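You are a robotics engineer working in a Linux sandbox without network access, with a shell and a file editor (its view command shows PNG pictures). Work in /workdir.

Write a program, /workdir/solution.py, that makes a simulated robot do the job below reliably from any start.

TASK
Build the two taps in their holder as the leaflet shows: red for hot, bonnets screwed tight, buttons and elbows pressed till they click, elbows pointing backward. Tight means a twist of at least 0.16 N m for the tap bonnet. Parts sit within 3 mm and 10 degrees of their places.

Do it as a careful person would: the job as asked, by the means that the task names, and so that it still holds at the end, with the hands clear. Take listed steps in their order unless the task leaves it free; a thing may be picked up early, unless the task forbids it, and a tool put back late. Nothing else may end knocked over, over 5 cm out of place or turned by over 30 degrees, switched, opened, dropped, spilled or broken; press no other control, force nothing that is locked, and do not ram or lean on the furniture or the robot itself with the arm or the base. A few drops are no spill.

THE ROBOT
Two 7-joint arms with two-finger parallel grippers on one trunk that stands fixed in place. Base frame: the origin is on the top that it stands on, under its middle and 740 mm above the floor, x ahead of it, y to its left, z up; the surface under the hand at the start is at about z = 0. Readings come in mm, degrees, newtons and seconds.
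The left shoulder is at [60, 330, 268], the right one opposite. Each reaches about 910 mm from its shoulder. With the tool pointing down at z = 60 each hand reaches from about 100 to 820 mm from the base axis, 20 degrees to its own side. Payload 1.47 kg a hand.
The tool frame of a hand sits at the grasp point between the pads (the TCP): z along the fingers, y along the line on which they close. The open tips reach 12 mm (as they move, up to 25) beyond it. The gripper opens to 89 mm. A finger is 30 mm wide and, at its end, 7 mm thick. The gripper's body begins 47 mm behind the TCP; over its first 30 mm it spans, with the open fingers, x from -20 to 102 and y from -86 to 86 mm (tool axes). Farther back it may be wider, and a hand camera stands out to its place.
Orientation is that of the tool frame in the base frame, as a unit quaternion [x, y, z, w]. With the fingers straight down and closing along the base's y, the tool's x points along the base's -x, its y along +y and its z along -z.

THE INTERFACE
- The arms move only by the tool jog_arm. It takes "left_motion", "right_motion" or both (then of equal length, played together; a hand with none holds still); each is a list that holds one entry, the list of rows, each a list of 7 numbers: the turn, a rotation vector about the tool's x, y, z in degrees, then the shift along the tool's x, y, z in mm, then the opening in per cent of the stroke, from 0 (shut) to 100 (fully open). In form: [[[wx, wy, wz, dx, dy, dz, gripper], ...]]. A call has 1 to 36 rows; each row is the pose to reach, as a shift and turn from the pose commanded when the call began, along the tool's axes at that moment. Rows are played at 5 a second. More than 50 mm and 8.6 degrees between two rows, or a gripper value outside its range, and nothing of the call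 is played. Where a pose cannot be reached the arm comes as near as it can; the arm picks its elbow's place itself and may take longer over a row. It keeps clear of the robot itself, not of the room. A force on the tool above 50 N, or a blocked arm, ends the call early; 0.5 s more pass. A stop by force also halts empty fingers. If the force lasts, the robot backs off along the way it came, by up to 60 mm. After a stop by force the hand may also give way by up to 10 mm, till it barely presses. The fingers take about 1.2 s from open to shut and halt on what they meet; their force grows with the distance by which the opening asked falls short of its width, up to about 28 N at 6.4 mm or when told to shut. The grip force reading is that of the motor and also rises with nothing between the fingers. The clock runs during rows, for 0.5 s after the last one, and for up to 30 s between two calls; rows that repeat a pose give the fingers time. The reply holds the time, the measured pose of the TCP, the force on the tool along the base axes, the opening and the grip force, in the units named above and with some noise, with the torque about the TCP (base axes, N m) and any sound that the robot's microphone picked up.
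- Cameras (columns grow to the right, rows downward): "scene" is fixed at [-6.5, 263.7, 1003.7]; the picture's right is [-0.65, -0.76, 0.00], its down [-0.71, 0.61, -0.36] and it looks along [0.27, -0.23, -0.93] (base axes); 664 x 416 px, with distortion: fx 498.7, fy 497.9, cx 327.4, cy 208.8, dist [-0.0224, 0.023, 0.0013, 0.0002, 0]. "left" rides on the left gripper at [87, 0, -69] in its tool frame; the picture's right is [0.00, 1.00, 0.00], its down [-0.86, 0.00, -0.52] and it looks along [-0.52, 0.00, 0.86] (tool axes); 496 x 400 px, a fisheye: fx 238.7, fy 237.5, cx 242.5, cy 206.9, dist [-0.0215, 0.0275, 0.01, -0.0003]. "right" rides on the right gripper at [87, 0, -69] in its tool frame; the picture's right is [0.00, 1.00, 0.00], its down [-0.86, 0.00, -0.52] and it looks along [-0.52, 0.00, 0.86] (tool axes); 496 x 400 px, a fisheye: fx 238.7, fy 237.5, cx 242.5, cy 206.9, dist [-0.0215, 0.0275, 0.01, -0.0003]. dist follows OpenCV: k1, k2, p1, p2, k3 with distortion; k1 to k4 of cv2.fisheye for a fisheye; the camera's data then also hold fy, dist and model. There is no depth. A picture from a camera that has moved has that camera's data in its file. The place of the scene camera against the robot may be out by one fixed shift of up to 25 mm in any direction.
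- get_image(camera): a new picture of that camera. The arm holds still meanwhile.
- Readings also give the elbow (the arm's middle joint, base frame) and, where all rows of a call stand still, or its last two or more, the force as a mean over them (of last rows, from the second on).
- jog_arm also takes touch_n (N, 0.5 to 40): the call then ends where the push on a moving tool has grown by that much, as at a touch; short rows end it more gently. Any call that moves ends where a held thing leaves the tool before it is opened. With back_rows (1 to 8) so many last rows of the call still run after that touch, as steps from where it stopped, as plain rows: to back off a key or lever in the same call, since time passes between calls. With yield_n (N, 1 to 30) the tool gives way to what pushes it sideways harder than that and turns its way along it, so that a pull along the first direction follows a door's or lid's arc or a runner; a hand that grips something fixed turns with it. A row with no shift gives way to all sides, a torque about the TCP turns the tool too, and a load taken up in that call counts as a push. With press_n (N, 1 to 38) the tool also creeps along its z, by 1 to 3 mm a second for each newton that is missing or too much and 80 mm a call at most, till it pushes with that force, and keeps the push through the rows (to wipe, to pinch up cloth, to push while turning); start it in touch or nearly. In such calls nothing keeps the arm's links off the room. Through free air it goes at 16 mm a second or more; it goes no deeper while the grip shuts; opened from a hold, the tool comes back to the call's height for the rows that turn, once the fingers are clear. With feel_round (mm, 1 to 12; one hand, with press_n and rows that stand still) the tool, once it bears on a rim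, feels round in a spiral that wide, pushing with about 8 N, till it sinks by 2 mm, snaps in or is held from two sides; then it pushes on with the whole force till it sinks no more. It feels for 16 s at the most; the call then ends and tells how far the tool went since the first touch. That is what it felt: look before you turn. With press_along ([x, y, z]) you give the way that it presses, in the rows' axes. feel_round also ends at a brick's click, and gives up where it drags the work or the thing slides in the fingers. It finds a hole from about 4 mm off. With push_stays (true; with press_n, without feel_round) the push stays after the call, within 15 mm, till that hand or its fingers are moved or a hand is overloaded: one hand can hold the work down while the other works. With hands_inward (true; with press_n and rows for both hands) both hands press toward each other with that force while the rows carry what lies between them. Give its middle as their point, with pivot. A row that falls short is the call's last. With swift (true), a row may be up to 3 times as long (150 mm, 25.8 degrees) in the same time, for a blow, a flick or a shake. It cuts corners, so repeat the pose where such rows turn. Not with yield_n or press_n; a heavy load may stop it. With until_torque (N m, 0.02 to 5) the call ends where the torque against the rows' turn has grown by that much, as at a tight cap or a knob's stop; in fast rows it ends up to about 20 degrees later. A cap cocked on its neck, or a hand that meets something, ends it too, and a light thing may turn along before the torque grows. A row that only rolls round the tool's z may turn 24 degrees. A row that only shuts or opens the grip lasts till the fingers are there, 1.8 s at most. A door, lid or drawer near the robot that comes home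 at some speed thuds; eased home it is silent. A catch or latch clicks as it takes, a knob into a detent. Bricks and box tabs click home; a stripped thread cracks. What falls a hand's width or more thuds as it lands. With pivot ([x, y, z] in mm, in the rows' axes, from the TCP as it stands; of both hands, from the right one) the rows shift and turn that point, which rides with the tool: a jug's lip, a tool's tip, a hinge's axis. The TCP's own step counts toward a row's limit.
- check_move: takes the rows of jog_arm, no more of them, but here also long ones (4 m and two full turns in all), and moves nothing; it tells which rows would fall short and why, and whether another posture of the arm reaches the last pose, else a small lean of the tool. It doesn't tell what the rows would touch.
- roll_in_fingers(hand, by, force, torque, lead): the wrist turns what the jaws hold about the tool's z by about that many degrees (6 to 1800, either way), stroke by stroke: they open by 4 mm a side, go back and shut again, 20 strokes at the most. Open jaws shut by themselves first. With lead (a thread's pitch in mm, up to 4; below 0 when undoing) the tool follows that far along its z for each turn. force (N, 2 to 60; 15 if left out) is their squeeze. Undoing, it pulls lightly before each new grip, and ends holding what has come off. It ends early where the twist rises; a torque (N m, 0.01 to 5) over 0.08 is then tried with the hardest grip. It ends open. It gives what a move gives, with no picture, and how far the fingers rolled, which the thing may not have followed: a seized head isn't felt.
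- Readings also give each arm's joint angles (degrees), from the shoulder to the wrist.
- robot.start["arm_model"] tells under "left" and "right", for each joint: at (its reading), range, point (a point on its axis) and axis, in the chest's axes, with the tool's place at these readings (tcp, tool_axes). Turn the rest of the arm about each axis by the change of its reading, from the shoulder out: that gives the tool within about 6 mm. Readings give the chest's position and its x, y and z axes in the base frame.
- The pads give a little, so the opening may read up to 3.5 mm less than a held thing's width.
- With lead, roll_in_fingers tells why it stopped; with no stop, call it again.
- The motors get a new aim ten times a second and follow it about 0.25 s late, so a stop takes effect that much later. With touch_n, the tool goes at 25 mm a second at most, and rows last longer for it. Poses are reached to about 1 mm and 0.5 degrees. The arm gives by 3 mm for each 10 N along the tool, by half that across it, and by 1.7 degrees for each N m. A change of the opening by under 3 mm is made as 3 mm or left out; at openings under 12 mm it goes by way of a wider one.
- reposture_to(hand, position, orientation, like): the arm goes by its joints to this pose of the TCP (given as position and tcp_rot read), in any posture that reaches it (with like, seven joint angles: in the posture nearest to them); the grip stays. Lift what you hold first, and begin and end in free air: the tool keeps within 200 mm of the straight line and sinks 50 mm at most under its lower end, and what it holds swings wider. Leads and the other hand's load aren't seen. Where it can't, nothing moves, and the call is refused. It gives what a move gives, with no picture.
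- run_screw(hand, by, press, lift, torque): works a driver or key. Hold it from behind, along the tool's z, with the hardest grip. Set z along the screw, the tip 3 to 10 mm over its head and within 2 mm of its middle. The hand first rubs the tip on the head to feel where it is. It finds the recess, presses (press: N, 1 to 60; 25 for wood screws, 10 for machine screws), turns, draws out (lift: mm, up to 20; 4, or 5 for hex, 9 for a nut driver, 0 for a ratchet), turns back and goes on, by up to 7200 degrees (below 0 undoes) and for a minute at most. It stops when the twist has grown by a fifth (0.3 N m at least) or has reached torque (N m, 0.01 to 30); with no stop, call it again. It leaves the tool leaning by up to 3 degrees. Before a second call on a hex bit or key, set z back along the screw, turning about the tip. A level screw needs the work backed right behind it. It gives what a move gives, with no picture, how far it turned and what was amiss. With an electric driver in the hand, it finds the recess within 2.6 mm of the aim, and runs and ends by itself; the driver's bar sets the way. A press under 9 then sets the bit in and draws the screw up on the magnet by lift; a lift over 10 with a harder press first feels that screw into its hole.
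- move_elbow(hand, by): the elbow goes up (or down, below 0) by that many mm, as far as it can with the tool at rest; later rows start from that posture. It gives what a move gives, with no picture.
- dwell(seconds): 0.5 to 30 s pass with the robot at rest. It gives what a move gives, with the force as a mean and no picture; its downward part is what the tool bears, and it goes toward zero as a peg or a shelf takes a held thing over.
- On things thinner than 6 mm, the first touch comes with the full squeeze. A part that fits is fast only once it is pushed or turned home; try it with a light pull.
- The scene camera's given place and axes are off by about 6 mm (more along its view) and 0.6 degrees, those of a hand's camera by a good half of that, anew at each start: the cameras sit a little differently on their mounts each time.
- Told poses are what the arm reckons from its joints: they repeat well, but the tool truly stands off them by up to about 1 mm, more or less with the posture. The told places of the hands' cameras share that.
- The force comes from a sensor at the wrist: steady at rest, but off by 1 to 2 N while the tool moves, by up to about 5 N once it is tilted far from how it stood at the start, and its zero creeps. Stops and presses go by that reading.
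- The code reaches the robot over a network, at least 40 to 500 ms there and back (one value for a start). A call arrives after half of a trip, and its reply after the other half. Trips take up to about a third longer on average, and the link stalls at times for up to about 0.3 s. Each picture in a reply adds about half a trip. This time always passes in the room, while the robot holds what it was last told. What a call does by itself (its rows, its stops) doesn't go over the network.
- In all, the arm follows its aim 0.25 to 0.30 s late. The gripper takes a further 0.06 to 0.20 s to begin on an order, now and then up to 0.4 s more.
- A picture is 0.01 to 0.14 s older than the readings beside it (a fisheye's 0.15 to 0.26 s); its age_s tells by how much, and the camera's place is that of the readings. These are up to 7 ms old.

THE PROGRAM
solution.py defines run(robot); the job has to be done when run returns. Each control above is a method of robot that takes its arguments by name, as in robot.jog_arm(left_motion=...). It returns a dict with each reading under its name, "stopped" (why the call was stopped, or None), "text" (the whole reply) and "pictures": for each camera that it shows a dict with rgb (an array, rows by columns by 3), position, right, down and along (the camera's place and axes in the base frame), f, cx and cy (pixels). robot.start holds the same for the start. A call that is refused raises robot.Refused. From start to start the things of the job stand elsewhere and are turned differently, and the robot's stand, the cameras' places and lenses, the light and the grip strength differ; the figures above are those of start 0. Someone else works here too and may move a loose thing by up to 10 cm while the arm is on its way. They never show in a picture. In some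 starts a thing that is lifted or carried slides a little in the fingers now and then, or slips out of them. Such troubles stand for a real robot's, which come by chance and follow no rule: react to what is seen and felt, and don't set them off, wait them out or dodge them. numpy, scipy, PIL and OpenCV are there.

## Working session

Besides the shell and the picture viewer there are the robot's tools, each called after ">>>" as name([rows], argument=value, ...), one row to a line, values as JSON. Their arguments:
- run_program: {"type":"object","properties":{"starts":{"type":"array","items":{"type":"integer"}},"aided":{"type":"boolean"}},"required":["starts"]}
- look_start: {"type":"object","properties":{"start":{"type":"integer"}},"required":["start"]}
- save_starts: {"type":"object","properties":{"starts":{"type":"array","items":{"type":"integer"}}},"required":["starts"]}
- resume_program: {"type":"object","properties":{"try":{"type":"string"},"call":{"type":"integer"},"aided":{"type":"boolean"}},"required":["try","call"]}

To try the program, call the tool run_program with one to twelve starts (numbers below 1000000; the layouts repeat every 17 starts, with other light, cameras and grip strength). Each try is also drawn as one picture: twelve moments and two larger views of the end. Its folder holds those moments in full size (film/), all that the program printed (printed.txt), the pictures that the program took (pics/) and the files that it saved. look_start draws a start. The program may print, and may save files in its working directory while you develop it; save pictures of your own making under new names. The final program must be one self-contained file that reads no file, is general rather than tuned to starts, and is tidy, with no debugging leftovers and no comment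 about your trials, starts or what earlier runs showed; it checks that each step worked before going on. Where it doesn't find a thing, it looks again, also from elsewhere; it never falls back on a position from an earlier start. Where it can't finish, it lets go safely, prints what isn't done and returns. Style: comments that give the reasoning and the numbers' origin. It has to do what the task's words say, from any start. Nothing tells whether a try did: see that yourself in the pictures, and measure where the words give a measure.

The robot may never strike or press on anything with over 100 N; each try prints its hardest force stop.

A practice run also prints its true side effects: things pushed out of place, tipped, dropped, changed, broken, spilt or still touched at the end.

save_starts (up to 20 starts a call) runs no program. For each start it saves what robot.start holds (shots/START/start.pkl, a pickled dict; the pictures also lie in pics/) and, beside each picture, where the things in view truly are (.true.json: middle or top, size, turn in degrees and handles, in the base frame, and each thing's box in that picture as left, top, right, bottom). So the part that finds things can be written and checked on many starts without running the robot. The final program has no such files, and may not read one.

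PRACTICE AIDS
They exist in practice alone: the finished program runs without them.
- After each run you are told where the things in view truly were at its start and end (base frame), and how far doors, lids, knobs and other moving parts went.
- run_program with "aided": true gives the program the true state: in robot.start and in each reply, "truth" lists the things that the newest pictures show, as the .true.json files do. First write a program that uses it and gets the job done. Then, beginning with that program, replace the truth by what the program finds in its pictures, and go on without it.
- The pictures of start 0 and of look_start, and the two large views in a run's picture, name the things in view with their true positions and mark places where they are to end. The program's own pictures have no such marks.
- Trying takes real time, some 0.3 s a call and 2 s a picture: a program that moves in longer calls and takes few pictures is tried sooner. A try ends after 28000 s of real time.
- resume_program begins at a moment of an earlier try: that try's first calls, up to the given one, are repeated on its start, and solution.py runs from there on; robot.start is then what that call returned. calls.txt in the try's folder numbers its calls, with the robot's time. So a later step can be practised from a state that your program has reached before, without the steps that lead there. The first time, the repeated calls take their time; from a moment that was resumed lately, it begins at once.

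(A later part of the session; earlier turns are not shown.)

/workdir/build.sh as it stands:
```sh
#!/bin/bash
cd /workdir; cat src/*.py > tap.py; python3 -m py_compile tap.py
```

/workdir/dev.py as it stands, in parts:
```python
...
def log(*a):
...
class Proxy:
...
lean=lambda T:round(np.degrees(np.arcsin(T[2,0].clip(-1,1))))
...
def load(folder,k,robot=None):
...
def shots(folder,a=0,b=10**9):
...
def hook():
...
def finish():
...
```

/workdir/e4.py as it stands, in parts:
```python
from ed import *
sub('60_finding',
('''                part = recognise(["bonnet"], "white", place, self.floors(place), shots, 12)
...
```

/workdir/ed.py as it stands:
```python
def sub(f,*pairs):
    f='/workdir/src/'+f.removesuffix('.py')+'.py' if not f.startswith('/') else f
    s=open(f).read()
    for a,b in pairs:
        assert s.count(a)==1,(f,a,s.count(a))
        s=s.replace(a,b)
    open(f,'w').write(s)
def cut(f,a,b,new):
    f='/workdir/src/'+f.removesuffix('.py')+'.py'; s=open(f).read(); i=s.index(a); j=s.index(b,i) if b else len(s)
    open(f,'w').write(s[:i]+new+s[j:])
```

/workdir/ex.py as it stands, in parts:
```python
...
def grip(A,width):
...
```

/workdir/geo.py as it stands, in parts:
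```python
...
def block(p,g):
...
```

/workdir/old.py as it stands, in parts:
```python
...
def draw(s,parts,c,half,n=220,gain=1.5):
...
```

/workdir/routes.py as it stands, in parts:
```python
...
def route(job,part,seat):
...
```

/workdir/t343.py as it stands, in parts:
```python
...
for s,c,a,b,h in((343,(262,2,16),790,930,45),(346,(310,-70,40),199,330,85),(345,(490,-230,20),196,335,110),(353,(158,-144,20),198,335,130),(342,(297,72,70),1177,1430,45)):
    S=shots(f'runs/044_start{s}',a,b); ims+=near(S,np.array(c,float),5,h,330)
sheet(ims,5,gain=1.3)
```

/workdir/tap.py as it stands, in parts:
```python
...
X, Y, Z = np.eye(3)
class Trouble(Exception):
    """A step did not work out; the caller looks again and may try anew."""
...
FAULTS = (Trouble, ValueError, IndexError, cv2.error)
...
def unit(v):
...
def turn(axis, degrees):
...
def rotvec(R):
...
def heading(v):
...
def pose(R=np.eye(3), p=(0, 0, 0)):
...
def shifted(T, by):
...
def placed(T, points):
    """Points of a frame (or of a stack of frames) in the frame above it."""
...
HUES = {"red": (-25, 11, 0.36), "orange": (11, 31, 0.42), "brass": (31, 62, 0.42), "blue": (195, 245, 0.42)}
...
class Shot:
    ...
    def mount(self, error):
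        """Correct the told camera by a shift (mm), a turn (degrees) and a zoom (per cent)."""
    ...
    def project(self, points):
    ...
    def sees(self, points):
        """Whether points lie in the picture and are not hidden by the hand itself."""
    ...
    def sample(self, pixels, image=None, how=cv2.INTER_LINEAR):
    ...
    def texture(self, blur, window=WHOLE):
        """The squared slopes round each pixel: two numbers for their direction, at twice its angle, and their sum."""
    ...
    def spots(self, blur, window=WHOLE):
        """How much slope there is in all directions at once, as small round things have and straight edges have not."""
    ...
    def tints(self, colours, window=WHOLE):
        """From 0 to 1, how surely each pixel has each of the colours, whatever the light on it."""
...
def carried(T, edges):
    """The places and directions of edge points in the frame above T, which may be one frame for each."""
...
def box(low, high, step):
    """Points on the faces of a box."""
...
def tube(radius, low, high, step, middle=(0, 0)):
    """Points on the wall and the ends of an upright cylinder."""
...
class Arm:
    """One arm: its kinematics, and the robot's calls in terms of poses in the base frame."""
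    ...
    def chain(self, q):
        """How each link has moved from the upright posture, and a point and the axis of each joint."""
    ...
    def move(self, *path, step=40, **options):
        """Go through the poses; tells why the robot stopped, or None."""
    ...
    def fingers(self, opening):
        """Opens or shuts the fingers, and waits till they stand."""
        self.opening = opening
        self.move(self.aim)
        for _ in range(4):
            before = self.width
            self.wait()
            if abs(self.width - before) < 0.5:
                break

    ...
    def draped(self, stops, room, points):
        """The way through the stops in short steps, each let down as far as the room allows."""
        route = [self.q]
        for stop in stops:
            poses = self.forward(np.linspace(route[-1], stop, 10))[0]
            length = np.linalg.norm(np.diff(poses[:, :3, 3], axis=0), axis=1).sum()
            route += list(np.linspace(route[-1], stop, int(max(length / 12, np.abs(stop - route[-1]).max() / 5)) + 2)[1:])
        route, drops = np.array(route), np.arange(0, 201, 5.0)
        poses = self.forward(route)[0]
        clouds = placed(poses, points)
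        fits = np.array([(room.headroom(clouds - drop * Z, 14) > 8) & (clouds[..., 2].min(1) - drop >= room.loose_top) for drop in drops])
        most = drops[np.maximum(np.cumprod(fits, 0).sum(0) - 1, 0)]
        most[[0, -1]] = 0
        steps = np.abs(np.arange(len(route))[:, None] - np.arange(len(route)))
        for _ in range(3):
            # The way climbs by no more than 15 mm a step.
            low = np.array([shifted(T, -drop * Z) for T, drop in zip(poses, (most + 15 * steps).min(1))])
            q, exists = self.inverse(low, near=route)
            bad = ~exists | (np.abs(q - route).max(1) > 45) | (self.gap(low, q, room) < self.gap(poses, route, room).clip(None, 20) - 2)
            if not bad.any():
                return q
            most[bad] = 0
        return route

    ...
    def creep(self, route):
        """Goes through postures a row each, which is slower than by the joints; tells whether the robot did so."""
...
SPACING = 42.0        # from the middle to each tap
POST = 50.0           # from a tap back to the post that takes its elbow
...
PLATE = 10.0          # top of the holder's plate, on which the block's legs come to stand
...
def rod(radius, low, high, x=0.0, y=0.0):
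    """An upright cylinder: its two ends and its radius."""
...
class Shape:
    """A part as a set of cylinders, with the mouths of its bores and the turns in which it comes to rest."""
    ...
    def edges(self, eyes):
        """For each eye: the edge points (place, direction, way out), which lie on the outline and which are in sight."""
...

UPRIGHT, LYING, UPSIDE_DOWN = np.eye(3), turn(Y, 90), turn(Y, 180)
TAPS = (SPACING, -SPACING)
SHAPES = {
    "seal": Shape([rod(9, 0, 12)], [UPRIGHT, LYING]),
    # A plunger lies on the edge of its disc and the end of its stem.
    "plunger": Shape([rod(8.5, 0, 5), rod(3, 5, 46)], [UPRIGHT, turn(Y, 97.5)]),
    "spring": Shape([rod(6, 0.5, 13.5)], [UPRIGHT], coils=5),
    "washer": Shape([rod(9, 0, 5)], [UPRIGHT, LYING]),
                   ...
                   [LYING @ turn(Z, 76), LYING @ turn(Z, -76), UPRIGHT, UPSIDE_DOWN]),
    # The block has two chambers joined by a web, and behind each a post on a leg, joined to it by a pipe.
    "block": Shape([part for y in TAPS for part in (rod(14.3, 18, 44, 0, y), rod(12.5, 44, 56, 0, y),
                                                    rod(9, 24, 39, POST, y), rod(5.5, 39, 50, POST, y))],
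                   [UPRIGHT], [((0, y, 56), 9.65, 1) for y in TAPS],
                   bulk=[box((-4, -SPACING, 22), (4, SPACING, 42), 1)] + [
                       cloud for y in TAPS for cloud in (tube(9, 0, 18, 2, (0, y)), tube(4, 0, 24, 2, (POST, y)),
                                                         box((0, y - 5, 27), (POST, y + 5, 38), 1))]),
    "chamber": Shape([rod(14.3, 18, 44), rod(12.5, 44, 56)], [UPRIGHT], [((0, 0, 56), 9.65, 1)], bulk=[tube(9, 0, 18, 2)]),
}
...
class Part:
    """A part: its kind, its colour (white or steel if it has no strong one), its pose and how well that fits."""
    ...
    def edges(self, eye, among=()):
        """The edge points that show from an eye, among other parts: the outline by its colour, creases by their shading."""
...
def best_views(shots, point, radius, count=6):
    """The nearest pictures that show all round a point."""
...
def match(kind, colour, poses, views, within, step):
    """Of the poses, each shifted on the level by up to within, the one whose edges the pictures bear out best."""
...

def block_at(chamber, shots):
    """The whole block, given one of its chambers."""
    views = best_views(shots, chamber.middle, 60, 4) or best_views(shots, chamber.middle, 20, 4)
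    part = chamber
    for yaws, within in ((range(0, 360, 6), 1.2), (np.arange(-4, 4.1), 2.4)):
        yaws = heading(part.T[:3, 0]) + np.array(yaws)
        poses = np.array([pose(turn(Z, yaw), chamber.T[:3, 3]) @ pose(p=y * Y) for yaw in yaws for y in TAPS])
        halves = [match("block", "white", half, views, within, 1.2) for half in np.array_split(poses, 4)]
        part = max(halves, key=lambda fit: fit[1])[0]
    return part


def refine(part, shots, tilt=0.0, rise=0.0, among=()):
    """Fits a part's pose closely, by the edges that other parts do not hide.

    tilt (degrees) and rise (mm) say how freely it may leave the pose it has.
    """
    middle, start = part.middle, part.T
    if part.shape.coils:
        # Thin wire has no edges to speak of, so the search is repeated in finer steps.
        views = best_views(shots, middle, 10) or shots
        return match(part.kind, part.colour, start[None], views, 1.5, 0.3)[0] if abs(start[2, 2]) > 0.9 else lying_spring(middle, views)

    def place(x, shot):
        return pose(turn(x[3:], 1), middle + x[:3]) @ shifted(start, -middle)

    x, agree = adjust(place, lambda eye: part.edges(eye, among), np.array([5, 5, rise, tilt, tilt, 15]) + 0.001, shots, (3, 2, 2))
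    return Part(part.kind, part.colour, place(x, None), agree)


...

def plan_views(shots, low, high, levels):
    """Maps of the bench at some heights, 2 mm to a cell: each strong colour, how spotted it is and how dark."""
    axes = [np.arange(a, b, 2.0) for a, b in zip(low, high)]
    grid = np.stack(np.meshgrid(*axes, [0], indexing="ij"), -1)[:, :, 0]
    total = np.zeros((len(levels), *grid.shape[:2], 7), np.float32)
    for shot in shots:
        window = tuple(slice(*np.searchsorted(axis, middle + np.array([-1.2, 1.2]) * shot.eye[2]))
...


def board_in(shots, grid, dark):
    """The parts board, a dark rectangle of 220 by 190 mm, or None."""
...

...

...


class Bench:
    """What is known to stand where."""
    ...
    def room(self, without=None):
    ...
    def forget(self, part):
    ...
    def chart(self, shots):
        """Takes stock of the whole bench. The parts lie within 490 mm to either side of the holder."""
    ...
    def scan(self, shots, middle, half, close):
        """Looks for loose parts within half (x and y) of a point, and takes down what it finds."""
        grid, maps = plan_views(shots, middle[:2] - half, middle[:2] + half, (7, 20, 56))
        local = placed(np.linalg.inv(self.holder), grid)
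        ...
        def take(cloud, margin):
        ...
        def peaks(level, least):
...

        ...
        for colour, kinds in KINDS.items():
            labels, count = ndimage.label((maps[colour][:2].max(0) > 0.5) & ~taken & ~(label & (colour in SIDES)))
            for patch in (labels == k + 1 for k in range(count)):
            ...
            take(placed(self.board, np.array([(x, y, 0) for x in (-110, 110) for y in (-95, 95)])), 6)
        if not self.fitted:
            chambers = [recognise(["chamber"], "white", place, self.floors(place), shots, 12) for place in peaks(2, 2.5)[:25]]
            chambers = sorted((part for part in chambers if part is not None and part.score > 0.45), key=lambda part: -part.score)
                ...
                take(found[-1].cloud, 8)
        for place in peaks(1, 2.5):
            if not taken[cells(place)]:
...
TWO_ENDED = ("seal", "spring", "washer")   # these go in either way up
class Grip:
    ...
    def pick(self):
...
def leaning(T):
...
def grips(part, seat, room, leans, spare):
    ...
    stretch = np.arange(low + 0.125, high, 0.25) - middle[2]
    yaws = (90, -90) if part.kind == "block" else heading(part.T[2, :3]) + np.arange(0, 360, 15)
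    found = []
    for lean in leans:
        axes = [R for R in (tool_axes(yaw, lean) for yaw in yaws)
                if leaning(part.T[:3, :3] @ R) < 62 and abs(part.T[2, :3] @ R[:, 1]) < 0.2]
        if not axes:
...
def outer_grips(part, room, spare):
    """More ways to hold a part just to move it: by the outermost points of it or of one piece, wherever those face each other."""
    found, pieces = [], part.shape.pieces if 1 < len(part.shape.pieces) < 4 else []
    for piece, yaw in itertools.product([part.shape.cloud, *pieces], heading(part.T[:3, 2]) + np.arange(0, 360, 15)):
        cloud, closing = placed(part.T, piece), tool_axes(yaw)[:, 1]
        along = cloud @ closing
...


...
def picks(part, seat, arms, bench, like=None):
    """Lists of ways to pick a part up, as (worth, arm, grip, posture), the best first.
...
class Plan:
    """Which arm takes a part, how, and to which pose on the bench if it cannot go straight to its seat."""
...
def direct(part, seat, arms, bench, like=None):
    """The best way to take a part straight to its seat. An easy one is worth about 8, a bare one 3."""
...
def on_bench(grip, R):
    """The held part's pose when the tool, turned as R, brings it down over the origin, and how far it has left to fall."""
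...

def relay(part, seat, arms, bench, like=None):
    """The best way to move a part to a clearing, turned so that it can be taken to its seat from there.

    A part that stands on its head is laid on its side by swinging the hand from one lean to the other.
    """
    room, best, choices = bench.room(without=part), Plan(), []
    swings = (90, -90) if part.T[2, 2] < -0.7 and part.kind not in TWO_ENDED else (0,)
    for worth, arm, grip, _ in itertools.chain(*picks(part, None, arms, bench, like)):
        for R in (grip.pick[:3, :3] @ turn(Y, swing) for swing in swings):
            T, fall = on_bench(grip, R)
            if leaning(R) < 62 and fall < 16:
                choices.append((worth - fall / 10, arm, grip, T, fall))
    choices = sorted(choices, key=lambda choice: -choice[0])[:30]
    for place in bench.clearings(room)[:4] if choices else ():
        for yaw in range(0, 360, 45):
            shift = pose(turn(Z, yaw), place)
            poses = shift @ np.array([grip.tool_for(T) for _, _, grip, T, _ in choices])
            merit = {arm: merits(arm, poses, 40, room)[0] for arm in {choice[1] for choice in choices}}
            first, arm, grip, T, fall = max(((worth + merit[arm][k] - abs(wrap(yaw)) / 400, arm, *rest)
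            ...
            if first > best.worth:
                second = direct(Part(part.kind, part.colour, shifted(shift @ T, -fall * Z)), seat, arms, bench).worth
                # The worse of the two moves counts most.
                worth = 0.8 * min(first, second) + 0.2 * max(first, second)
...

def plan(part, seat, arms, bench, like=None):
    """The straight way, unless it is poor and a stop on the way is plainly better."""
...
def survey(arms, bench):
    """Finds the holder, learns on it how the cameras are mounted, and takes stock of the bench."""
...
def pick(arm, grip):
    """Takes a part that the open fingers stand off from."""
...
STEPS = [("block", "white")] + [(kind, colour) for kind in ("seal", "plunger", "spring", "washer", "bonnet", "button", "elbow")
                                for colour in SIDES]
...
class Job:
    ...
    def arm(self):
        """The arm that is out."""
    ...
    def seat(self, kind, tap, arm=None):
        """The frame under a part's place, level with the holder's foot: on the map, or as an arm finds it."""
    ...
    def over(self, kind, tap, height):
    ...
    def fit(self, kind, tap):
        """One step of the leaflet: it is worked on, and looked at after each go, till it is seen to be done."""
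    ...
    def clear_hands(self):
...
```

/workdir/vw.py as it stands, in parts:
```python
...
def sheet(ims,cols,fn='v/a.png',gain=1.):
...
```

View /workdir/v/a.png

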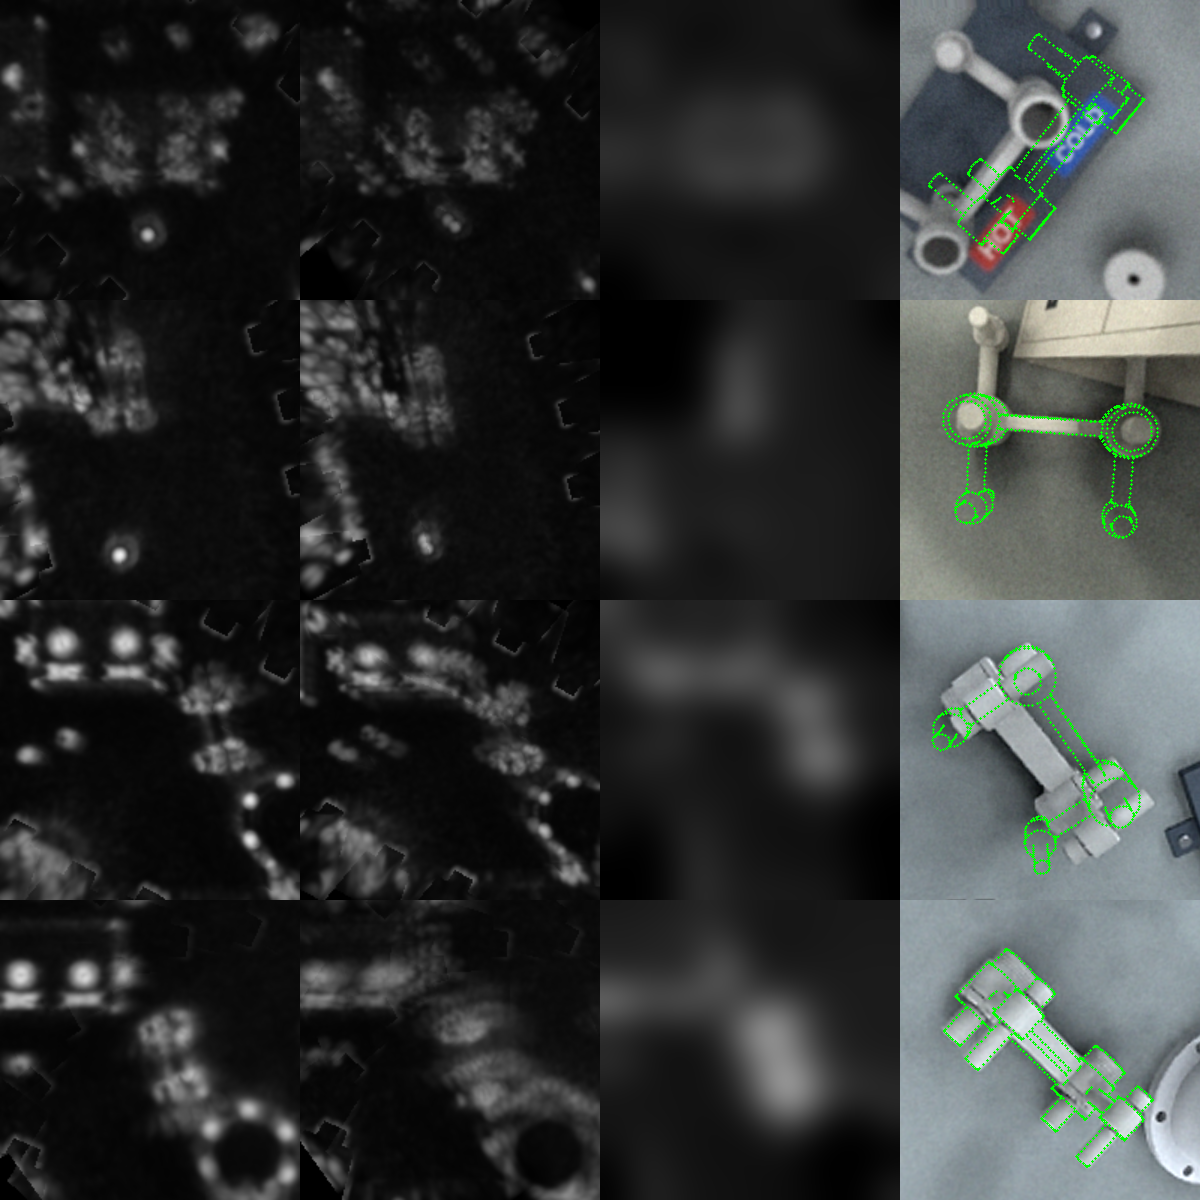

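```bash
cd /workdir; cat > tb.py <<'E'
from mp import *
from old import draw
import time
rods=[p for y in TAPS for p in (rod(6,0,18,0,y),rod(14.3,18,44,0,y),rod(12.5,44,56,0,y),rod(9,24,39,POST,y),rod(5.5,39,50,POST,y),rod(4,0,24,POST,y),(np.array([14,y,32.]),np.array([41,y,32.]),5))]
rods+=[(np.array([0,-28,z]),np.array([0,28,z]),4) for z in (26.,38.)]
SHAPES['whole']=W=Shape(rods,[UPRIGHT,turn(Y,-24),turn(Y,-90),turn(Y,173)],[((0,y,56),9.65,1) for y in TAPS])
def fields_of(shots,grid,levels):
    total=np.zeros((len(levels),*grid.shape[:2]),np.complex64); seen=np.zeros(total.shape,np.float32)
    for shot in shots:
        window=tuple(slice(*np.searchsorted(axis, middle + np.array([-1.2, 1.2]) * shot.eye[2])) for axis, middle in zip((grid[:,0,0],grid[0,:,1]), shot.eye))
        if grid[window].size:
            t=shot.texture(1.0); field=t[...,:2]/(t[...,2:]+8*shot.grain)
            for k,z in enumerate(levels):
                points=grid[window]+z*Z; uv=shot.project(points); w=shot.sees(points)*np.clip(unit(shot.eye-points)[...,2]-.6,0,1)
                e=unit(shot.project(points+X)-uv)@(1,1j)
                total[k][window]+=w*np.conj(shot.sample(uv,field)@(1,1j))*e**2; seen[k][window]+=w
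    return total/(seen+.1)
def hunt(shots,grid,floors):
    F=np.pad(fields_of(shots,grid,np.arange(0,110,5.)),((0,0),(50,50),(50,50))); F=np.stack([F.real,F.imag],1).astype(np.float32)
    n,m=grid.shape[:2]; out=[]
    for floor in floors:
      for rest in W.rests:
        T0=shifted(rest,floor*Z); e,_,vis=W.edges(placed(np.linalg.inv(T0),np.array([[0,0,400.]]))); e=e[0][vis[0]]
        e=e[np.abs(e[:,1]@T0[2,:3])<.5][::3]
        for yaw in range(0,360,4):
            T=pose(turn(Z,yaw))@T0; E=carried(T,e) if 0 else None
            p=placed(T,e[:,0]); d=unit((e[:,1]@T[:3,:3].T)[:,:2])@(1,1j); d=-d**2
            sc=np.zeros((n,m),np.float32)
            for (i,j,k),c in zip(np.rint(p/(2,2,5)).astype(int),d):
                sc+=np.float32(c.real)*F[k,0,50+i:50+i+n,50+j:50+j+m]+np.float32(c.imag)*F[k,1,50+i:50+i+n,50+j:50+j+m]
            ij=np.unravel_index(sc.argmax(),sc.shape); out.append(Part('whole','white',shifted(T,grid[ij]),sc.max()/len(p)))
    return sorted(out,key=lambda p:-p.score)
ims=[]
for s,a,b,c in((346,215,236,(297,-70,0)),(345,196,219,(428,-230,0)),(353,198,221,(158,-144,0)),(353,222,331,(200,-200,0)),(345,220,335,(428,-230,0)),(346,168,186,(297,-270,0)),(353,1,166,(300,100,0))):
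    S=shots(f'runs/044_start{s}',a,b); c=np.array(c,float)
    t=time.time()
    grid=np.stack(np.meshgrid(*[np.arange(a-200,a+200,2.) for a in c[:2]],[0],indexing='ij'),-1)[:,:,0]
    H=hunt(S,grid,(0,10,20)); bl=[]; print(s,round(time.time()-t))
    for q in H[:5]:
        views=best_views(S,q.middle,20)
        if not views: continue
        r=match('whole','white',np.array([shifted(pose(turn(Z,y),q.middle)@shifted(q.T,-q.middle),z*Z) for y in (-2,0,2) for z in(-4,0,4)]),views,2.4,1.2)[0]; r=Part('block','white',r.T)
        for _ in range(2): r=refine(r,views,tilt=10,rise=3)
        bl.append(r); print('   ',q.middle,round(float(q.score),2),'->',r.middle,round(float(r.score),2),r.T[2,:3].round(2).tolist())
    r=max(bl,key=lambda p:p.score); r=Part('whole','white',r.T)
    ims+=[draw(v,[r],r.middle,85,300) for v in best_views(S,r.middle,20,1)]
sheet(ims,4)
E
python3 tb.py
```

```text
346 6
    [297.  -70.   58.1] 0.5 -> [296.3 -70.5  58. ] 0.61 [0.41, -0.0, 0.91]
    [297.  -72.   58.1] 0.39 -> [296.3 -70.5  58. ] 0.61 [0.41, -0.0, 0.91]
    [299.  -70.   58.1] 0.35 -> [296.3 -70.5  58. ] 0.61 [0.41, -0.0, 0.91]
    [299.  -70.   48.1] 0.35 -> [296.3 -70.5  58. ] 0.62 [0.41, -0.0, 0.91]
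    [293.  -70.   52.8] 0.34 -> [291.9 -71.6  58.3] 0.31 [0.06, -0.04, 1.0]
345 6
    [ 512.  -200.    22.9] 0.42 -> [ 511.3 -199.5   18.1] 0.6 [-0.03, 0.0, -1.0]
    [ 510.  -200.    22.9] 0.36 -> [ 511.3 -199.5   18.1] 0.6 [-0.03, 0.0, -1.0]
    [ 510.  -200.    32.9] 0.34 -> [ 511.4 -199.4   19.4] 0.58 [-0.03, 0.02, -1.0]
    [ 510.  -198.    32.8] 0.33 -> [ 511.  -199.4   25.6] 0.48 [-0.02, -0.02, 1.0]
    [ 510.  -198.    32.8] 0.32 -> [ 511.  -199.4   25.6] 0.48 [-0.02, -0.02, 1.0]
353 6
    [ 186.  -234.    28.3] 0.34 -> [ 187.8 -239.2   27.6] 0.58 [1.0, 0.0, 0.08]
    [ 188.  -236.    28.3] 0.29 -> [ 187.8 -239.2   27.6] 0.58 [1.0, 0.0, 0.08]
    [ 186.  -236.    28.3] 0.28 -> [ 187.8 -239.2   27.6] 0.58 [1.0, 0.0, 0.08]
    [ 186.  -232.    38.3] 0.24 -> [ 187.8 -239.2   27.6] 0.58 [1.0, 0.0, 0.08]
    [ 186.  -234.    38.3] 0.23 -> [ 186.8 -235.6   27.1] 0.53 [1.0, 0.01, -0.0]
353 9
    [ 186.  -236.    28.3] 0.33 -> [ 186.9 -236.8   26.5] 0.66 [1.0, 0.0, 0.0]
    [ 186.  -236.    28.3] 0.28 -> [ 186.9 -236.8   26.5] 0.66 [1.0, 0.0, 0.0]
    [ 186.  -236.    28.3] 0.27 -> [ 186.9 -236.8   26.5] 0.65 [1.0, 0.0, 0.0]
    [ 188.  -240.    28.3] 0.22 -> [ 188. -241.   27.] 0.49 [1.0, 0.01, 0.01]
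    [ 192.  -236.    38.3] 0.21 -> [ 186.9 -236.9   26.5] 0.66 [1.0, 0.01, 0.0]
345 9
    [ 512.  -200.    22.9] 0.36 -> [ 511.3 -199.    17.5] 0.53 [-0.01, 0.01, -1.0]
    [ 512.  -200.    22.9] 0.33 -> [ 511.3 -199.    17.5] 0.53 [-0.01, 0.01, -1.0]
    [ 510.  -200.    32.9] 0.28 -> [ 511.3 -199.3   20.4] 0.5 [-0.05, 0.03, -1.0]
    [ 510.  -198.    32.8] 0.27 -> [ 511.1 -199.    26.9] 0.46 [-0.02, -0.06, 1.0]
    [ 508.  -198.    32.9] 0.27 -> [ 511.3 -199.2   19.9] 0.51 [-0.04, 0.03, -1.0]
346 5
    [ 235.  -302.    32.8] 0.52 -> [ 234.1 -300.5   34.2] 0.73 [0.0, -0.0, 1.0]
    [ 221.  -276.    32.8] 0.39 -> [ 220.9 -278.1   34.4] 0.48 [0.0, 0.0, 1.0]
    [ 235.  -302.    32.8] 0.39 -> [ 234.1 -300.5   34.2] 0.73 [0.0, -0.0, 1.0]
    [ 235.  -300.    32.9] 0.38 -> [ 234.4 -300.5   31.7] 0.56 [-0.03, 0.01, -1.0]
    [ 235.  -300.    32.8] 0.34 -> [ 234.1 -300.5   34.2] 0.73 [0.0, -0.0, 1.0]
353 13
    [128.  284.   38.3] 0.14 -> [126.3 287.5  33. ] 0.1 [1.0, 0.0, 0.0]
    [268.   84.   28.3] 0.14 -> [268.1  83.5  22.3] 0.09 [1.0, 0.01, -0.0]
    [268.   82.   28.3] 0.14 -> [266.5  83.2  23.6] 0.08 [1.0, -0.01, 0.05]
    [130.  284.   38.3] 0.14 -> [126.5 285.8  31.8] 0.09 [1.0, 0.03, 0.01]
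    [122.  278.   28.3] 0.14 -> [120.7 279.   32.9] 0.1 [1.0, 0.02, 0.02]
```

View /workdir/v/a.png

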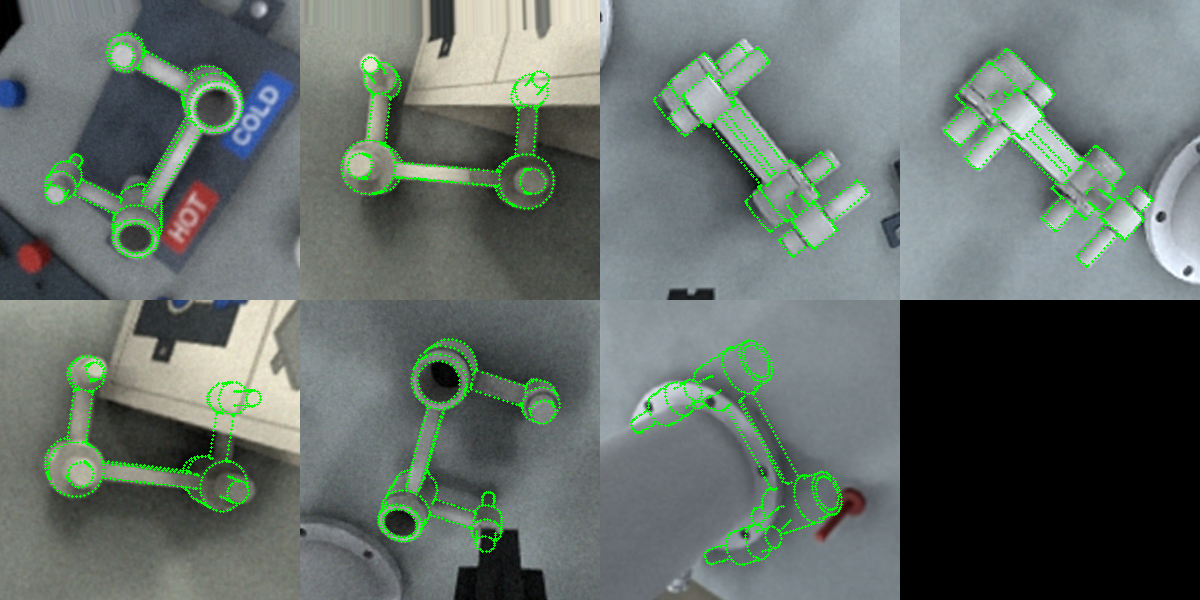

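```bash
cd /workdir
python3 - <<'E'
from ed import *
sub('40_parts',
('''UPRIGHT, LYING, UPSIDE_DOWN = np.eye(3), turn(Y, 90), turn(Y, 180)
TAPS = (SPACING, -SPACING)
''','''UPRIGHT, LYING, UPSIDE_DOWN = np.eye(3), turn(Y, 90), turn(Y, 180)
TAPS = (SPACING, -SPACING)
'''),
('''    # The block has two chambers joined by a web, and behind each a post on a leg, joined to it by a pipe.
''','''    # The block has two chambers on pegs, joined by a web, and behind each a post on a leg, joined to it by a pipe.
    # It tips away from its posts: on to its sockets' rims, on to its chambers, or right over.
'''),
('''                   [UPRIGHT], [((0, y, 56), 9.65, 1) for y in TAPS],
                   bulk''','''                   [UPRIGHT, turn(Y, -24), turn(Y, -90), UPSIDE_DOWN], [((0, y, 56), 9.65, 1) for y in TAPS],
                   bulk'''))
cut('60_finding','def block_at(','def refine(','')
cut('60_finding','def plan_views(','def board_in(','''def looked_down_on(shot, grid, z):
    """The window of a grid that lies under a picture, its points at a height, and how well the picture shows each."""
    window = tuple(slice(*np.searchsorted(axis, middle + np.array([-1.2, 1.2]) * shot.eye[2]))
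                   for axis, middle in zip((grid[:, 0, 0], grid[0, :, 1]), shot.eye))
    points = grid[window] + z * Z
    return window, points, shot.sees(points) * np.clip(unit(shot.eye - points)[..., 2] - 0.6, 0, 1)


def plan_views(shots, low, high, levels):
    """Maps of the bench at some heights, 2 mm to a cell: each strong colour, how spotted it is and how dark."""
    grid = np.stack(np.meshgrid(*(np.arange(a, b, 2.0) for a, b in zip(low, high)), [0], indexing="ij"), -1)[:, :, 0]
    total = np.zeros((len(levels), *grid.shape[:2], 7), np.float32)
    for shot in shots:
        light = shot.light()
        images = shot.tints(HUES), np.dstack([shot.spots(3 * shot.scale[0] / shot.eye[2]),
                                              np.percentile(light[:220], 75) - light, np.ones_like(light)])
        for level, z in zip(total, levels):
            window, points, weight = looked_down_on(shot, grid, z)
            if weight.size:
                uv = shot.project(points)
                level[window] += weight[..., None] * np.dstack([shot.sample(uv, image) for image in images])
    maps = np.moveaxis(total[..., :-1] / (total[..., -1:] + 0.03), -1, 0)
    return grid, dict(zip((*HUES, "spots", "dark"), maps), seen=total[0, ..., -1])


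def edge_maps(shots, grid, levels):
    """Maps of the direction of edges, at twice its angle; an edge is sharp only in the map of its own height."""
    total, seen = np.zeros((len(levels), *grid.shape[:2]), np.complex64), np.zeros((len(levels), *grid.shape[:2]), np.float32)
    for shot in shots:
        texture = shot.texture(1.0)
        field = texture[..., :2] / (texture[..., 2:] + 8 * shot.grain)
        for k, z in enumerate(levels):
            window, points, weight = looked_down_on(shot, grid, z)
            if weight.size:
                uv = shot.project(points)
                ahead = unit(shot.project(points + X) - uv) @ (1, 1j)
                total[k][window] -= weight * (shot.sample(uv, field) @ (1, -1j)) * ahead ** 2
                seen[k][window] += weight
    return total / (seen + 0.1)


def block_in(shots, grid, floors):
    """The block, standing or fallen, that fits best anywhere over a grid; None if none does."""
    shape, (rows, columns), best = SHAPES["block"], grid.shape[:2], Part("block", "white", None)
    maps = np.pad(edge_maps(shots, grid, range(0, 106, 5)), ((0, 0), (40, 40), (40, 40)))
    for floor, rest in itertools.product(floors, shape.rests):
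        edges, _, visible = shape.edges(placed(np.linalg.inv(rest), 400 * Z[None]))
        edges = edges[visible & (np.abs(edges[:, :, 1] @ rest[2, :3]) < 0.5)][::3]
        for T in (pose(turn(Z, yaw), floor * Z) @ rest for yaw in range(0, 360, 4)):
            cells = np.rint(placed(T, edges[:, 0]) / (2, 2, 5)).astype(int) + (40, 40, 0)
            ways = (unit(edges[:, 1] @ T[:2, :3].T) @ (1, -1j)).astype(np.complex64) ** 2
            score = sum(way * maps[k, i:i + rows, j:j + columns] for (i, j, k), way in zip(cells, ways)).real / len(ways)
            if score.max() > best.score:
                best = Part("block", "white", shifted(T, grid.reshape(-1, 3)[score.argmax()]), score.max())
    views = best_views(shots, best.middle, 20)
    if not views:
        return None
    poses = np.array([pose(turn(Z, yaw), best.middle) @ shifted(best.T, -best.middle) for yaw in range(-3, 4)])
    best = match("block", "white", poses, views, 2.4, 1.2)[0]
    free = 0 if best.T[2, 2] > 0.99 and best.T[2, 3] <= PLATE else 1
    for _ in range(2):
        best = refine(best, views, tilt=10 * free, rise=3 * free)
    return best if best.score > 0.35 else None


''')
cut('60_finding','''        if not self.fitted:
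            chambers''','''        for place in peaks(1, 2.5):''','''        block = None if self.fitted else block_in(shots, grid, (0, PLATE, 20))
        if block is not None:
            found.append(block)
            take(block.cloud, 8)
''')
sub('60_finding',('(7, 20, 56))','(7, 20))'),('maps[colour][:2].max(0)','maps[colour].max(0)'))
E
./build.sh; cat chk.py
cat > tb2.py <<'E'
from mp import *
import time,sys
for s,a,b,c in((346,215,236,(297,-70,0)),(345,196,219,(428,-230,0)),(353,198,221,(158,-144,0)),(353,222,331,(200,-200,0)),(345,220,335,(428,-230,0)),(346,168,186,(297,-270,0)),(353,1,166,(300,100,0))):
    S=shots(f'runs/044_start{s}',a,b); c=np.array(c,float); t=time.time()
    grid=np.stack(np.meshgrid(*[np.arange(a-200,a+200,2.) for a in c[:2]],[0],indexing='ij'),-1)[:,:,0]
    r=block_in(S,grid,(0,10,20)); print(s,round(time.time()-t),r and (r.middle,round(float(r.score),2),r.T[2,:3].round(2).tolist()))
E
python3 tb2.py
```

```text
from dev import *
for run in sorted(glob.glob('runs/040_start*')+glob.glob('runs/037_start*'))[int(sys.argv[1])::2]:
    n,job=load(run,0); old=job.bench; S=shots(run,0,n)
    for s in S: A=job.arms[s.side=='right']; s.mount(A.mount); s.cast=A.cast
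    S=[s for s in S if abs(s.tool[2,3]-210)<3 and s.tool[2,2]<-.999]
    b=Bench(job.arms); b.holder=old.holder; t=time.time(); b.chart(S)
    o=[p for p in old.loose if p.kind=='bonnet']; new=[p for p in b.loose if p.kind=='bonnet']
    print(run[-3:],len(o),len(new),[(round(min(np.linalg.norm(p.middle-q.middle) for q in o),1),round(float(p.score),2),round(p.T[2,2])) for p in new],len(old.loose),len(b.loose),f'{time.time()-t:.0f}s',flush=True)
346 5 (array([296.3, -70.5,  58. ]), 0.61, [0.41, -0.0, 0.91])
345 5 None
353 5 (array([310.5, -69.9,   9.8]), 0.35, [-0.01, -0.0, -1.0])
353 8 None
345 8 None
346 4 (array([ 234.2, -300.5,   34.5]), 0.73, [-0.0, -0.0, 1.0])
353 12 None
```

```bash
cd /workdir; python3 - <<'E'
from ed import *
cut('40_parts','''    # The block has two chambers on pegs''','''    "chamber"''','''    "block": Shape(BLOCK, [UPRIGHT], BORES, bulk=[box((-4, -SPACING, 22), (4, SPACING, 42), 1)] + [
        cloud for y in TAPS for cloud in (tube(9, 0, 18, 2, (0, y)), tube(4, 0, 24, 2, (POST, y)), box((0, y - 5, 27), (POST, y + 5, 38), 1))]),
    # To pick the block out from afar, the slim pieces count too. It tips away from its posts: on to the
    # sockets' rims, on to its chambers, or right over.
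    "whole block": Shape(BLOCK + SLIM, [UPRIGHT, turn(Y, -24), turn(Y, -90), UPSIDE_DOWN], BORES),
''')
sub('40_parts',('''TAPS = (SPACING, -SPACING)
''','''TAPS = (SPACING, -SPACING)
# The block has two chambers on pegs, joined by a web, and behind each a post on a leg, joined to it by a pipe.
BLOCK = [piece for y in TAPS for piece in (rod(14.3, 18, 44, 0, y), rod(12.5, 44, 56, 0, y), rod(9, 24, 39, POST, y), rod(5.5, 39, 50, POST, y))]
BORES = [((0, y, 56), 9.65, 1) for y in TAPS]
SLIM = [piece for y in TAPS for piece in (rod(6, 0, 18, 0, y), rod(4, 0, 24, POST, y), (np.array([14, y, 32]), np.array([41, y, 32]), 5))]
SLIM += [(z * Z - 28 * Y, z * Z + 28 * Y, 4) for z in (26, 38)]
'''))
sub('60_finding',('shape, (rows, columns), best = SHAPES["block"], grid.shape[:2], Part("block", "white", None)','shape, (rows, columns), best = SHAPES["whole block"], grid.shape[:2], Part("block", "white", pose())'),
('''    best = match("block", "white", poses, views, 2.4, 1.2)[0]
    free = 0 if best.T[2, 2] > 0.99 and best.T[2, 3] <= PLATE else 1
''','''    best = Part("block", "white", match("whole block", "white", poses, views, 2.4, 1.2)[0].T)
    # Unless it stands upright on the bench, it may lean on anything.
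    free = best.T[2, 2] < 0.99 or best.T[2, 3] > 1
'''))
E
./build.sh; python3 tb2.py
cat > chk.py <<'E'
from dev import *
for run in sorted(glob.glob('runs/040_start*')+glob.glob('runs/037_start*')+glob.glob('runs/044_start*'))[int(sys.argv[1])::2]:
    n,job=load(run,0); old=job.bench; S=shots(run,0,n)
    for s in S: A=job.arms[s.side=='right']; s.mount(A.mount); s.cast=A.cast
    S=[s for s in S if abs(s.tool[2,3]-210)<3 and s.tool[2,2]<-.999]
    b=Bench(job.arms); b.holder=old.holder; t=time.time(); b.chart(S)
    o=[p for p in old.loose if p.kind=='block']; new=[p for p in b.loose if p.kind=='block']
    print(run[-3:],round(float(o[0].score),2),[(float(round(np.linalg.norm(p.middle-o[0].middle),1)),round(np.linalg.norm(rotvec(p.T[:3,:3].T@o[0].T[:3,:3]))),round(float(p.score),2)) for p in new],len(old.loose),len(b.loose),f'{time.time()-t:.0f}s',flush=True)
E
(OMP_NUM_THREADS=1 python3 chk.py 0 > v/c0.txt 2>&1 & OMP_NUM_THREADS=1 python3 chk.py 1 > v/c1.txt 2>&1 &) ; sleep 500; cat v/c0.txt v/c1.txt
```

```text
346 6 (array([296.3, -70.5,  58. ]), 0.61, [0.41, -0.0, 0.91])
345 6 (array([ 511.3, -199.5,   18.2]), 0.59, [-0.03, 0.01, -1.0])
353 6 (array([ 187.8, -239.2,   27.6]), 0.58, [1.0, 0.0, 0.08])
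353 9 (array([ 186.9, -236.8,   26.5]), 0.66, [1.0, 0.0, 0.0])
345 9 (array([ 511.3, -199. ,   17.5]), 0.53, [-0.01, 0.01, -1.0])
346 5 (array([ 234.2, -300.5,   34.5]), 0.73, [-0.0, -0.0, 1.0])
353 14 None
204 0.5 [(0.6, 0, 0.69)] 15 15 51s
206 0.5 [(0.2, 0, 0.71)] 14 14 52s
208 0.54 [(0.1, 0, 0.72)] 14 14 60s
210 0.49 [(0.2, 0, 0.58)] 13 13 54s
212 0.56 [(0.2, 0, 0.71)] 15 15 50s
214 0.5 [(0.5, 1, 0.69)] 14 14 54s
318 0.56 [(0.9, 0, 0.61)] 16 16 50s
329 0.61 [(0.4, 0, 0.76)] 13 13 58s
332 0.52 [(0.4, 0, 0.66)] 13 13 51s
205 0.57 [(0.9, 1, 0.71)] 14 14 52s
207 0.6 [(1.1, 0, 0.74)] 15 15 52s
209 0.58 [(0.1, 0, 0.72)] 15 15 54s
211 0.5 [(1.2, 0, 0.59)] 14 14 55s
213 0.51 [(0.5, 0, 0.76)] 14 14 50s
215 0.53 [(0.6, 0, 0.72)] 14 14 51s
323 0.53 [(0.8, 0, 0.73)] 15 15 54s
331 0.58 [(0.4, 0, 0.68)] 15 15 55s
333 0.56 [(0.7, 0, 0.75)] 14 14 58s
```

```bash
cd /workdir; cat v/c0.txt v/c1.txt | awk '{print $1,$3,$4,$5,$6,$7}' | tr '\n' ';'; python3 - <<'E'
from ed import *
sub('65_grasp',
('''    yaws = (90, -90) if part.kind == "block" else heading(part.T[2, :3]) + np.arange(0, 360, 15)
''','''    # The fingers close on the level, unless the block has tipped: its web has two faces only.
    yaws, roll = ((90, -90), 0.6) if part.kind == "block" else (heading(part.T[2, :3]) + np.arange(0, 360, 15), 0.2)
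'''),
('abs(part.T[2, :3] @ R[:, 1]) < 0.2]','abs(part.T[2, :3] @ R[:, 1]) < roll]'),
('''    found, pieces = [], part.shape.pieces if 1 < len(part.shape.pieces) < 4 else []
    for piece, yaw in itertools.product([part.shape.cloud, *pieces], heading(part.T[:3, 2]) + np.arange(0, 360, 15)):
''','''    found, pieces, yaws = [], part.shape.pieces, heading(part.T[:3, 2]) + np.arange(0, 360, 15)
    if part.kind == "block":
        # It goes by the collar of a post, the fingers closing along the web.
        pieces, yaws = pieces[2::4], heading(part.T[:3, 1]) + np.array([90, -90])
    elif len(pieces) > 1:
        pieces = [part.shape.cloud, *pieces]
    for piece, yaw in itertools.product(pieces, yaws):
'''),
('''    A part that stands on its head is laid on its side by swinging the hand from one lean to the other.
''','''    A part that stands on its head is laid on its side by swinging the hand from one lean to the other,
    and the block is stood up again by one more such swing.
'''),
('''    room, best, choices = bench.room(without=part), Plan(), []
    swings = (90, -90) if part.T[2, 2] < -0.7 and part.kind not in TWO_ENDED else (0,)
''','''    room, best, choices, block = bench.room(without=part), Plan(), [], part.kind == "block"
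    swings = (90, -90) if part.T[2, 2] < (0.7 if block else -0.7) and part.kind not in TWO_ENDED else (0,)
'''),
('''            if leaning(R) < 62 and fall < 16:
''','''            if leaning(R) < 62 and fall < 16 and (not block or max(T[2, 0], T[2, 2]) > 0.95):
'''),
('''                second = direct(Part(part.kind, part.colour, shifted(shift @ T, -fall * Z)), seat, arms, bench).worth
''','''                moved = Part(part.kind, part.colour, shifted(shift @ T, -fall * Z))
                second = first if block and T[2, 2] < 0.7 else direct(moved, seat, arms, bench).worth
'''))
sub('80_job',('''        for _ in range(3):
            part, best = find''','''        for _ in range(4):
            part, best = find'''))
E
./build.sh; cat > tb3.py <<'E'
from mp import *
import time,sys
def show(job,p):
    B=job.bench; B.loose=[q for q in B.loose if q.kind!='block']+[p]
    for k in range(3):
        t=time.time(); b=plan(p,job.seat('block','white'),job.arms,B)
        print('  ',p.middle,p.T[2,:3].round(1),'->',b.arm and (b.arm.side,round(float(b.worth),1),'lean',lean(b.grip.pick),'w',round(b.grip.width),None if b.stop is None else b.stop[:3,3]),round(time.time()-t))
        if b.stop is None: break
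        B.forget(p); p=Part('block','white',b.stop); B.loose.append(p)
for s,a,b,c in((346,215,236,(297,-70,0)),(345,196,219,(428,-230,0)),(353,222,331,(200,-200,0))):
    n,job=load(f'runs/044_start{s}',0); S=shots(f'runs/044_start{s}',a,b); c=np.array(c,float)
    grid=np.stack(np.meshgrid(*[np.arange(a-150,a+150,2.) for a in c[:2]],[0],indexing='ij'),-1)[:,:,0]
    print(s); show(job,block_in(S,grid,(0,10,20)))
rng=np.random.default_rng(0)
for k in range(4):
    T=pose(turn(Z,rng.uniform(0,360)),(rng.uniform(250,400),-300,0))@SHAPES['whole block'].rests[2+k%2]; print('rand'); show(job,Part('block','white',T))
E
python3 tb3.py
```

```text
204 [(0.6, 0, 0.69)] 15 15;206 [(0.2, 0, 0.71)] 14 14;208 [(0.1, 0, 0.72)] 14 14;210 [(0.2, 0, 0.58)] 13 13;212 [(0.2, 0, 0.71)] 15 15;214 [(0.5, 1, 0.69)] 14 14;318 [(0.9, 0, 0.61)] 16 16;329 [(0.4, 0, 0.76)] 13 13;332 [(0.4, 0, 0.66)] 13 13;334 [(0.7, 0, 0.74)] 14 14;205 [(0.9, 1, 0.71)] 14 14;207 [(1.1, 0, 0.74)] 15 15;209 [(0.1, 0, 0.72)] 15 15;211 [(1.2, 0, 0.59)] 14 14;213 [(0.5, 0, 0.76)] 14 14;215 [(0.6, 0, 0.72)] 14 14;323 [(0.8, 0, 0.73)] 15 15;331 [(0.4, 0, 0.68)] 15 15;333 [(0.7, 0, 0.75)] 14 14;335 [(0.0, 0, 0.73)] 15 15;346
   [296.3 -70.5  58. ] [ 0.4 -0.   0.9] -> ('right', 8.5, 'lean', 0, 'w', 8, None) 1
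345
   [ 511.3 -199.5   18.2] [-0.  0. -1.] -> None 5
353
   [ 186.9 -236.8   26.5] [1. 0. 0.] -> ('right', 7.0, 'lean', 60, 'w', 18, array([ 303.1, -323.2,    0.1])) 6
   [ 300.  -310.5   34.6] [-0.  0.  1.] -> ('left', 8.0, 'lean', 0, 'w', 8, None) 0
rand
   [ 291.6 -298.7   27.3] [1. 0. 0.] -> ('right', 7.1, 'lean', -30, 'w', 18, array([ 291.5, -320.4,    0. ])) 14
   [ 300.  -310.5   34.5] [0. 0. 1.] -> ('left', 8.2, 'lean', 0, 'w', 8, None) 0
rand
   [ 253.4 -299.8   21.5] [-0.  0. -1.] -> None 8
rand
   [ 386.2 -298.4   27.3] [1. 0. 0.] -> ('right', 7.4, 'lean', 50, 'w', 18, array([ 295. , -298.6,    0. ])) 7
   [ 300.  -310.5   34.5] [0. 0. 1.] -> ('left', 8.2, 'lean', 0, 'w', 8, None) 0
rand
   [ 358.7 -300.6   21.5] [-0.  0. -1.] -> ('right', 7.4, 'lean', -30, 'w', 18, array([ 278.6, -283.5,   14.3])) 7
   [ 300.  -310.5   27.3] [ 1.  0. -0.] -> ('right', 7.2, 'lean', -30, 'w', 18, array([ 308.1, -320.7,    0. ])) 11
   [ 300.  -310.5   34.5] [ 0. -0.  1.] -> ('left', 8.0, 'lean', 0, 'w', 8, None) 0
```

```bash
cd /workdir; python3 - <<'E'
from ed import *
cut('65_grasp','def relay(','    choices = sorted(choices, key=lambda choice: -choice[0])[:30]','''def relay(part, seat, arms, bench, like=None):
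    """The best way to move a part to a clearing, turned so that it can be taken to its seat from there.

    A part that stands on its head is laid on its side by swinging the hand from one lean to the other.
    The block cannot go in from its side: it is swung on to its chambers and then upright, or, with no room
    for a swing, first moved as it lies.
    """
    room, best, choices = bench.room(without=part), Plan(), []
    fallen = part.kind == "block" and part.T[2, 2] < 0.7
    swings = (90, -90, 0) if fallen else (90, -90) if part.T[2, 2] < -0.7 and part.kind not in TWO_ENDED else (0,)
    for (worth, arm, grip, _), swing in itertools.product(itertools.chain(*picks(part, None, arms, bench, like)), swings):
        R = grip.pick[:3, :3] @ turn(Y, swing)
        T, fall = on_bench(grip, R)
        if fallen:
            worth -= 3 if swing == 0 else 0 if max(T[2, 0], T[2, 2]) > 0.95 else np.inf
        if leaning(R) < 62 and fall < 16:
            choices.append((worth - fall / 10, arm, grip, T, fall))
''')
sub('65_grasp',('first if block and T[2, 2] < 0.7','first if fallen and T[2, 2] < 0.7'))
E
./build.sh; sed -i 's/for k in range(3):/for k in range(4):/' tb3.py; python3 tb3.py
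cat > bdrops.py <<'E'
"""Test only: the block is let fall several times on its way, and then fitted."""
import dev
from dev import *
def go(robot,job,count,seed):
    rng=np.random.default_rng(seed); left=[count]; creep=Arm.creep
    def drop(arm):
        left[0]-=1; log('DROP',arm.pose[:3,3]); arm.fingers(60); arm.fingers(0); raise Trouble('dropped')
    def creep2(arm,route):
        if left[0]<=0 or abs(arm.width-8)>2: return creep(arm,route)
        k=len(route) if rng.random()<.5 or len(route)<8 else int(rng.integers(3,len(route)))
        if not creep(arm,route[:k]): return False
        if rng.random()<.6: arm.move(arm.aim@pose(turn(Y,0)@turn(X,rng.choice([-1,1])*rng.uniform(5,25))))
        drop(arm)
    Arm.creep=creep2
    job.fit(*STEPS[0])
def run(robot):
    hook(); robot=Proxy(robot); job=Job(robot)
    try:
        tap.survey(job.arms,job.bench); go(robot,job,3,int(robot.start['pictures']['left']['rgb'].sum())%9999); print('block in')
    except FAULTS as e: print('Stopped',e); log(traceback.format_exc())
    job.clear_hands(); finish()
E
printf "import sys\nsys.path.insert(0,'/workdir')\nfrom bdrops import run\n" > solution.py
```

```text
346
   [296.3 -70.5  58. ] [ 0.4 -0.   0.9] -> ('right', 8.5, 'lean', 0, 'w', 8, None) 0
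345
   [ 511.3 -199.5   18.2] [-0.  0. -1.] -> None 5
353
   [ 186.9 -236.8   26.5] [1. 0. 0.] -> ('right', 7.0, 'lean', 60, 'w', 18, array([ 303.1, -323.2,    0.1])) 8
   [ 300.  -310.5   34.6] [-0.  0.  1.] -> ('left', 8.0, 'lean', 0, 'w', 8, None) 0
rand
   [ 291.6 -298.7   27.3] [1. 0. 0.] -> ('right', 7.1, 'lean', -30, 'w', 18, array([ 291.5, -320.4,    0. ])) 17
   [ 300.  -310.5   34.5] [0. 0. 1.] -> ('left', 8.2, 'lean', 0, 'w', 8, None) 0
rand
   [ 253.4 -299.8   21.5] [-0.  0. -1.] -> ('right', 4.9, 'lean', -30, 'w', 18, array([ 312.6, -307.2,   56. ])) 14
   [ 300.  -310.5   21.5] [-0. -0. -1.] -> ('right', 5.2, 'lean', 30, 'w', 8, array([ 312.6, -307.2,   56. ])) 19
   [ 300.  -310.5   21.5] [-0. -0. -1.] -> ('right', 5.2, 'lean', 30, 'w', 8, array([ 312.6, -307.2,   56. ])) 18
   [ 300.  -310.5   21.5] [-0. -0. -1.] -> ('right', 5.2, 'lean', 30, 'w', 8, array([ 312.6, -307.2,   56. ])) 18
rand
   [ 386.2 -298.4   27.3] [1. 0. 0.] -> ('right', 7.4, 'lean', 50, 'w', 18, array([ 295. , -298.6,    0. ])) 8
   [ 300.  -310.5   34.5] [0. 0. 1.] -> ('left', 8.2, 'lean', 0, 'w', 8, None) 0
rand
   [ 358.7 -300.6   21.5] [-0.  0. -1.] -> ('right', 7.4, 'lean', -30, 'w', 18, array([ 278.6, -283.5,   14.3])) 10
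   [ 300.  -310.5   27.3] [ 1.  0. -0.] -> ('right', 7.2, 'lean', -30, 'w', 18, array([ 308.1, -320.7,    0. ])) 9
   [ 300.  -310.5   34.5] [ 0. -0.  1.] -> ('left', 8.0, 'lean', 0, 'w', 8, None) 0
```

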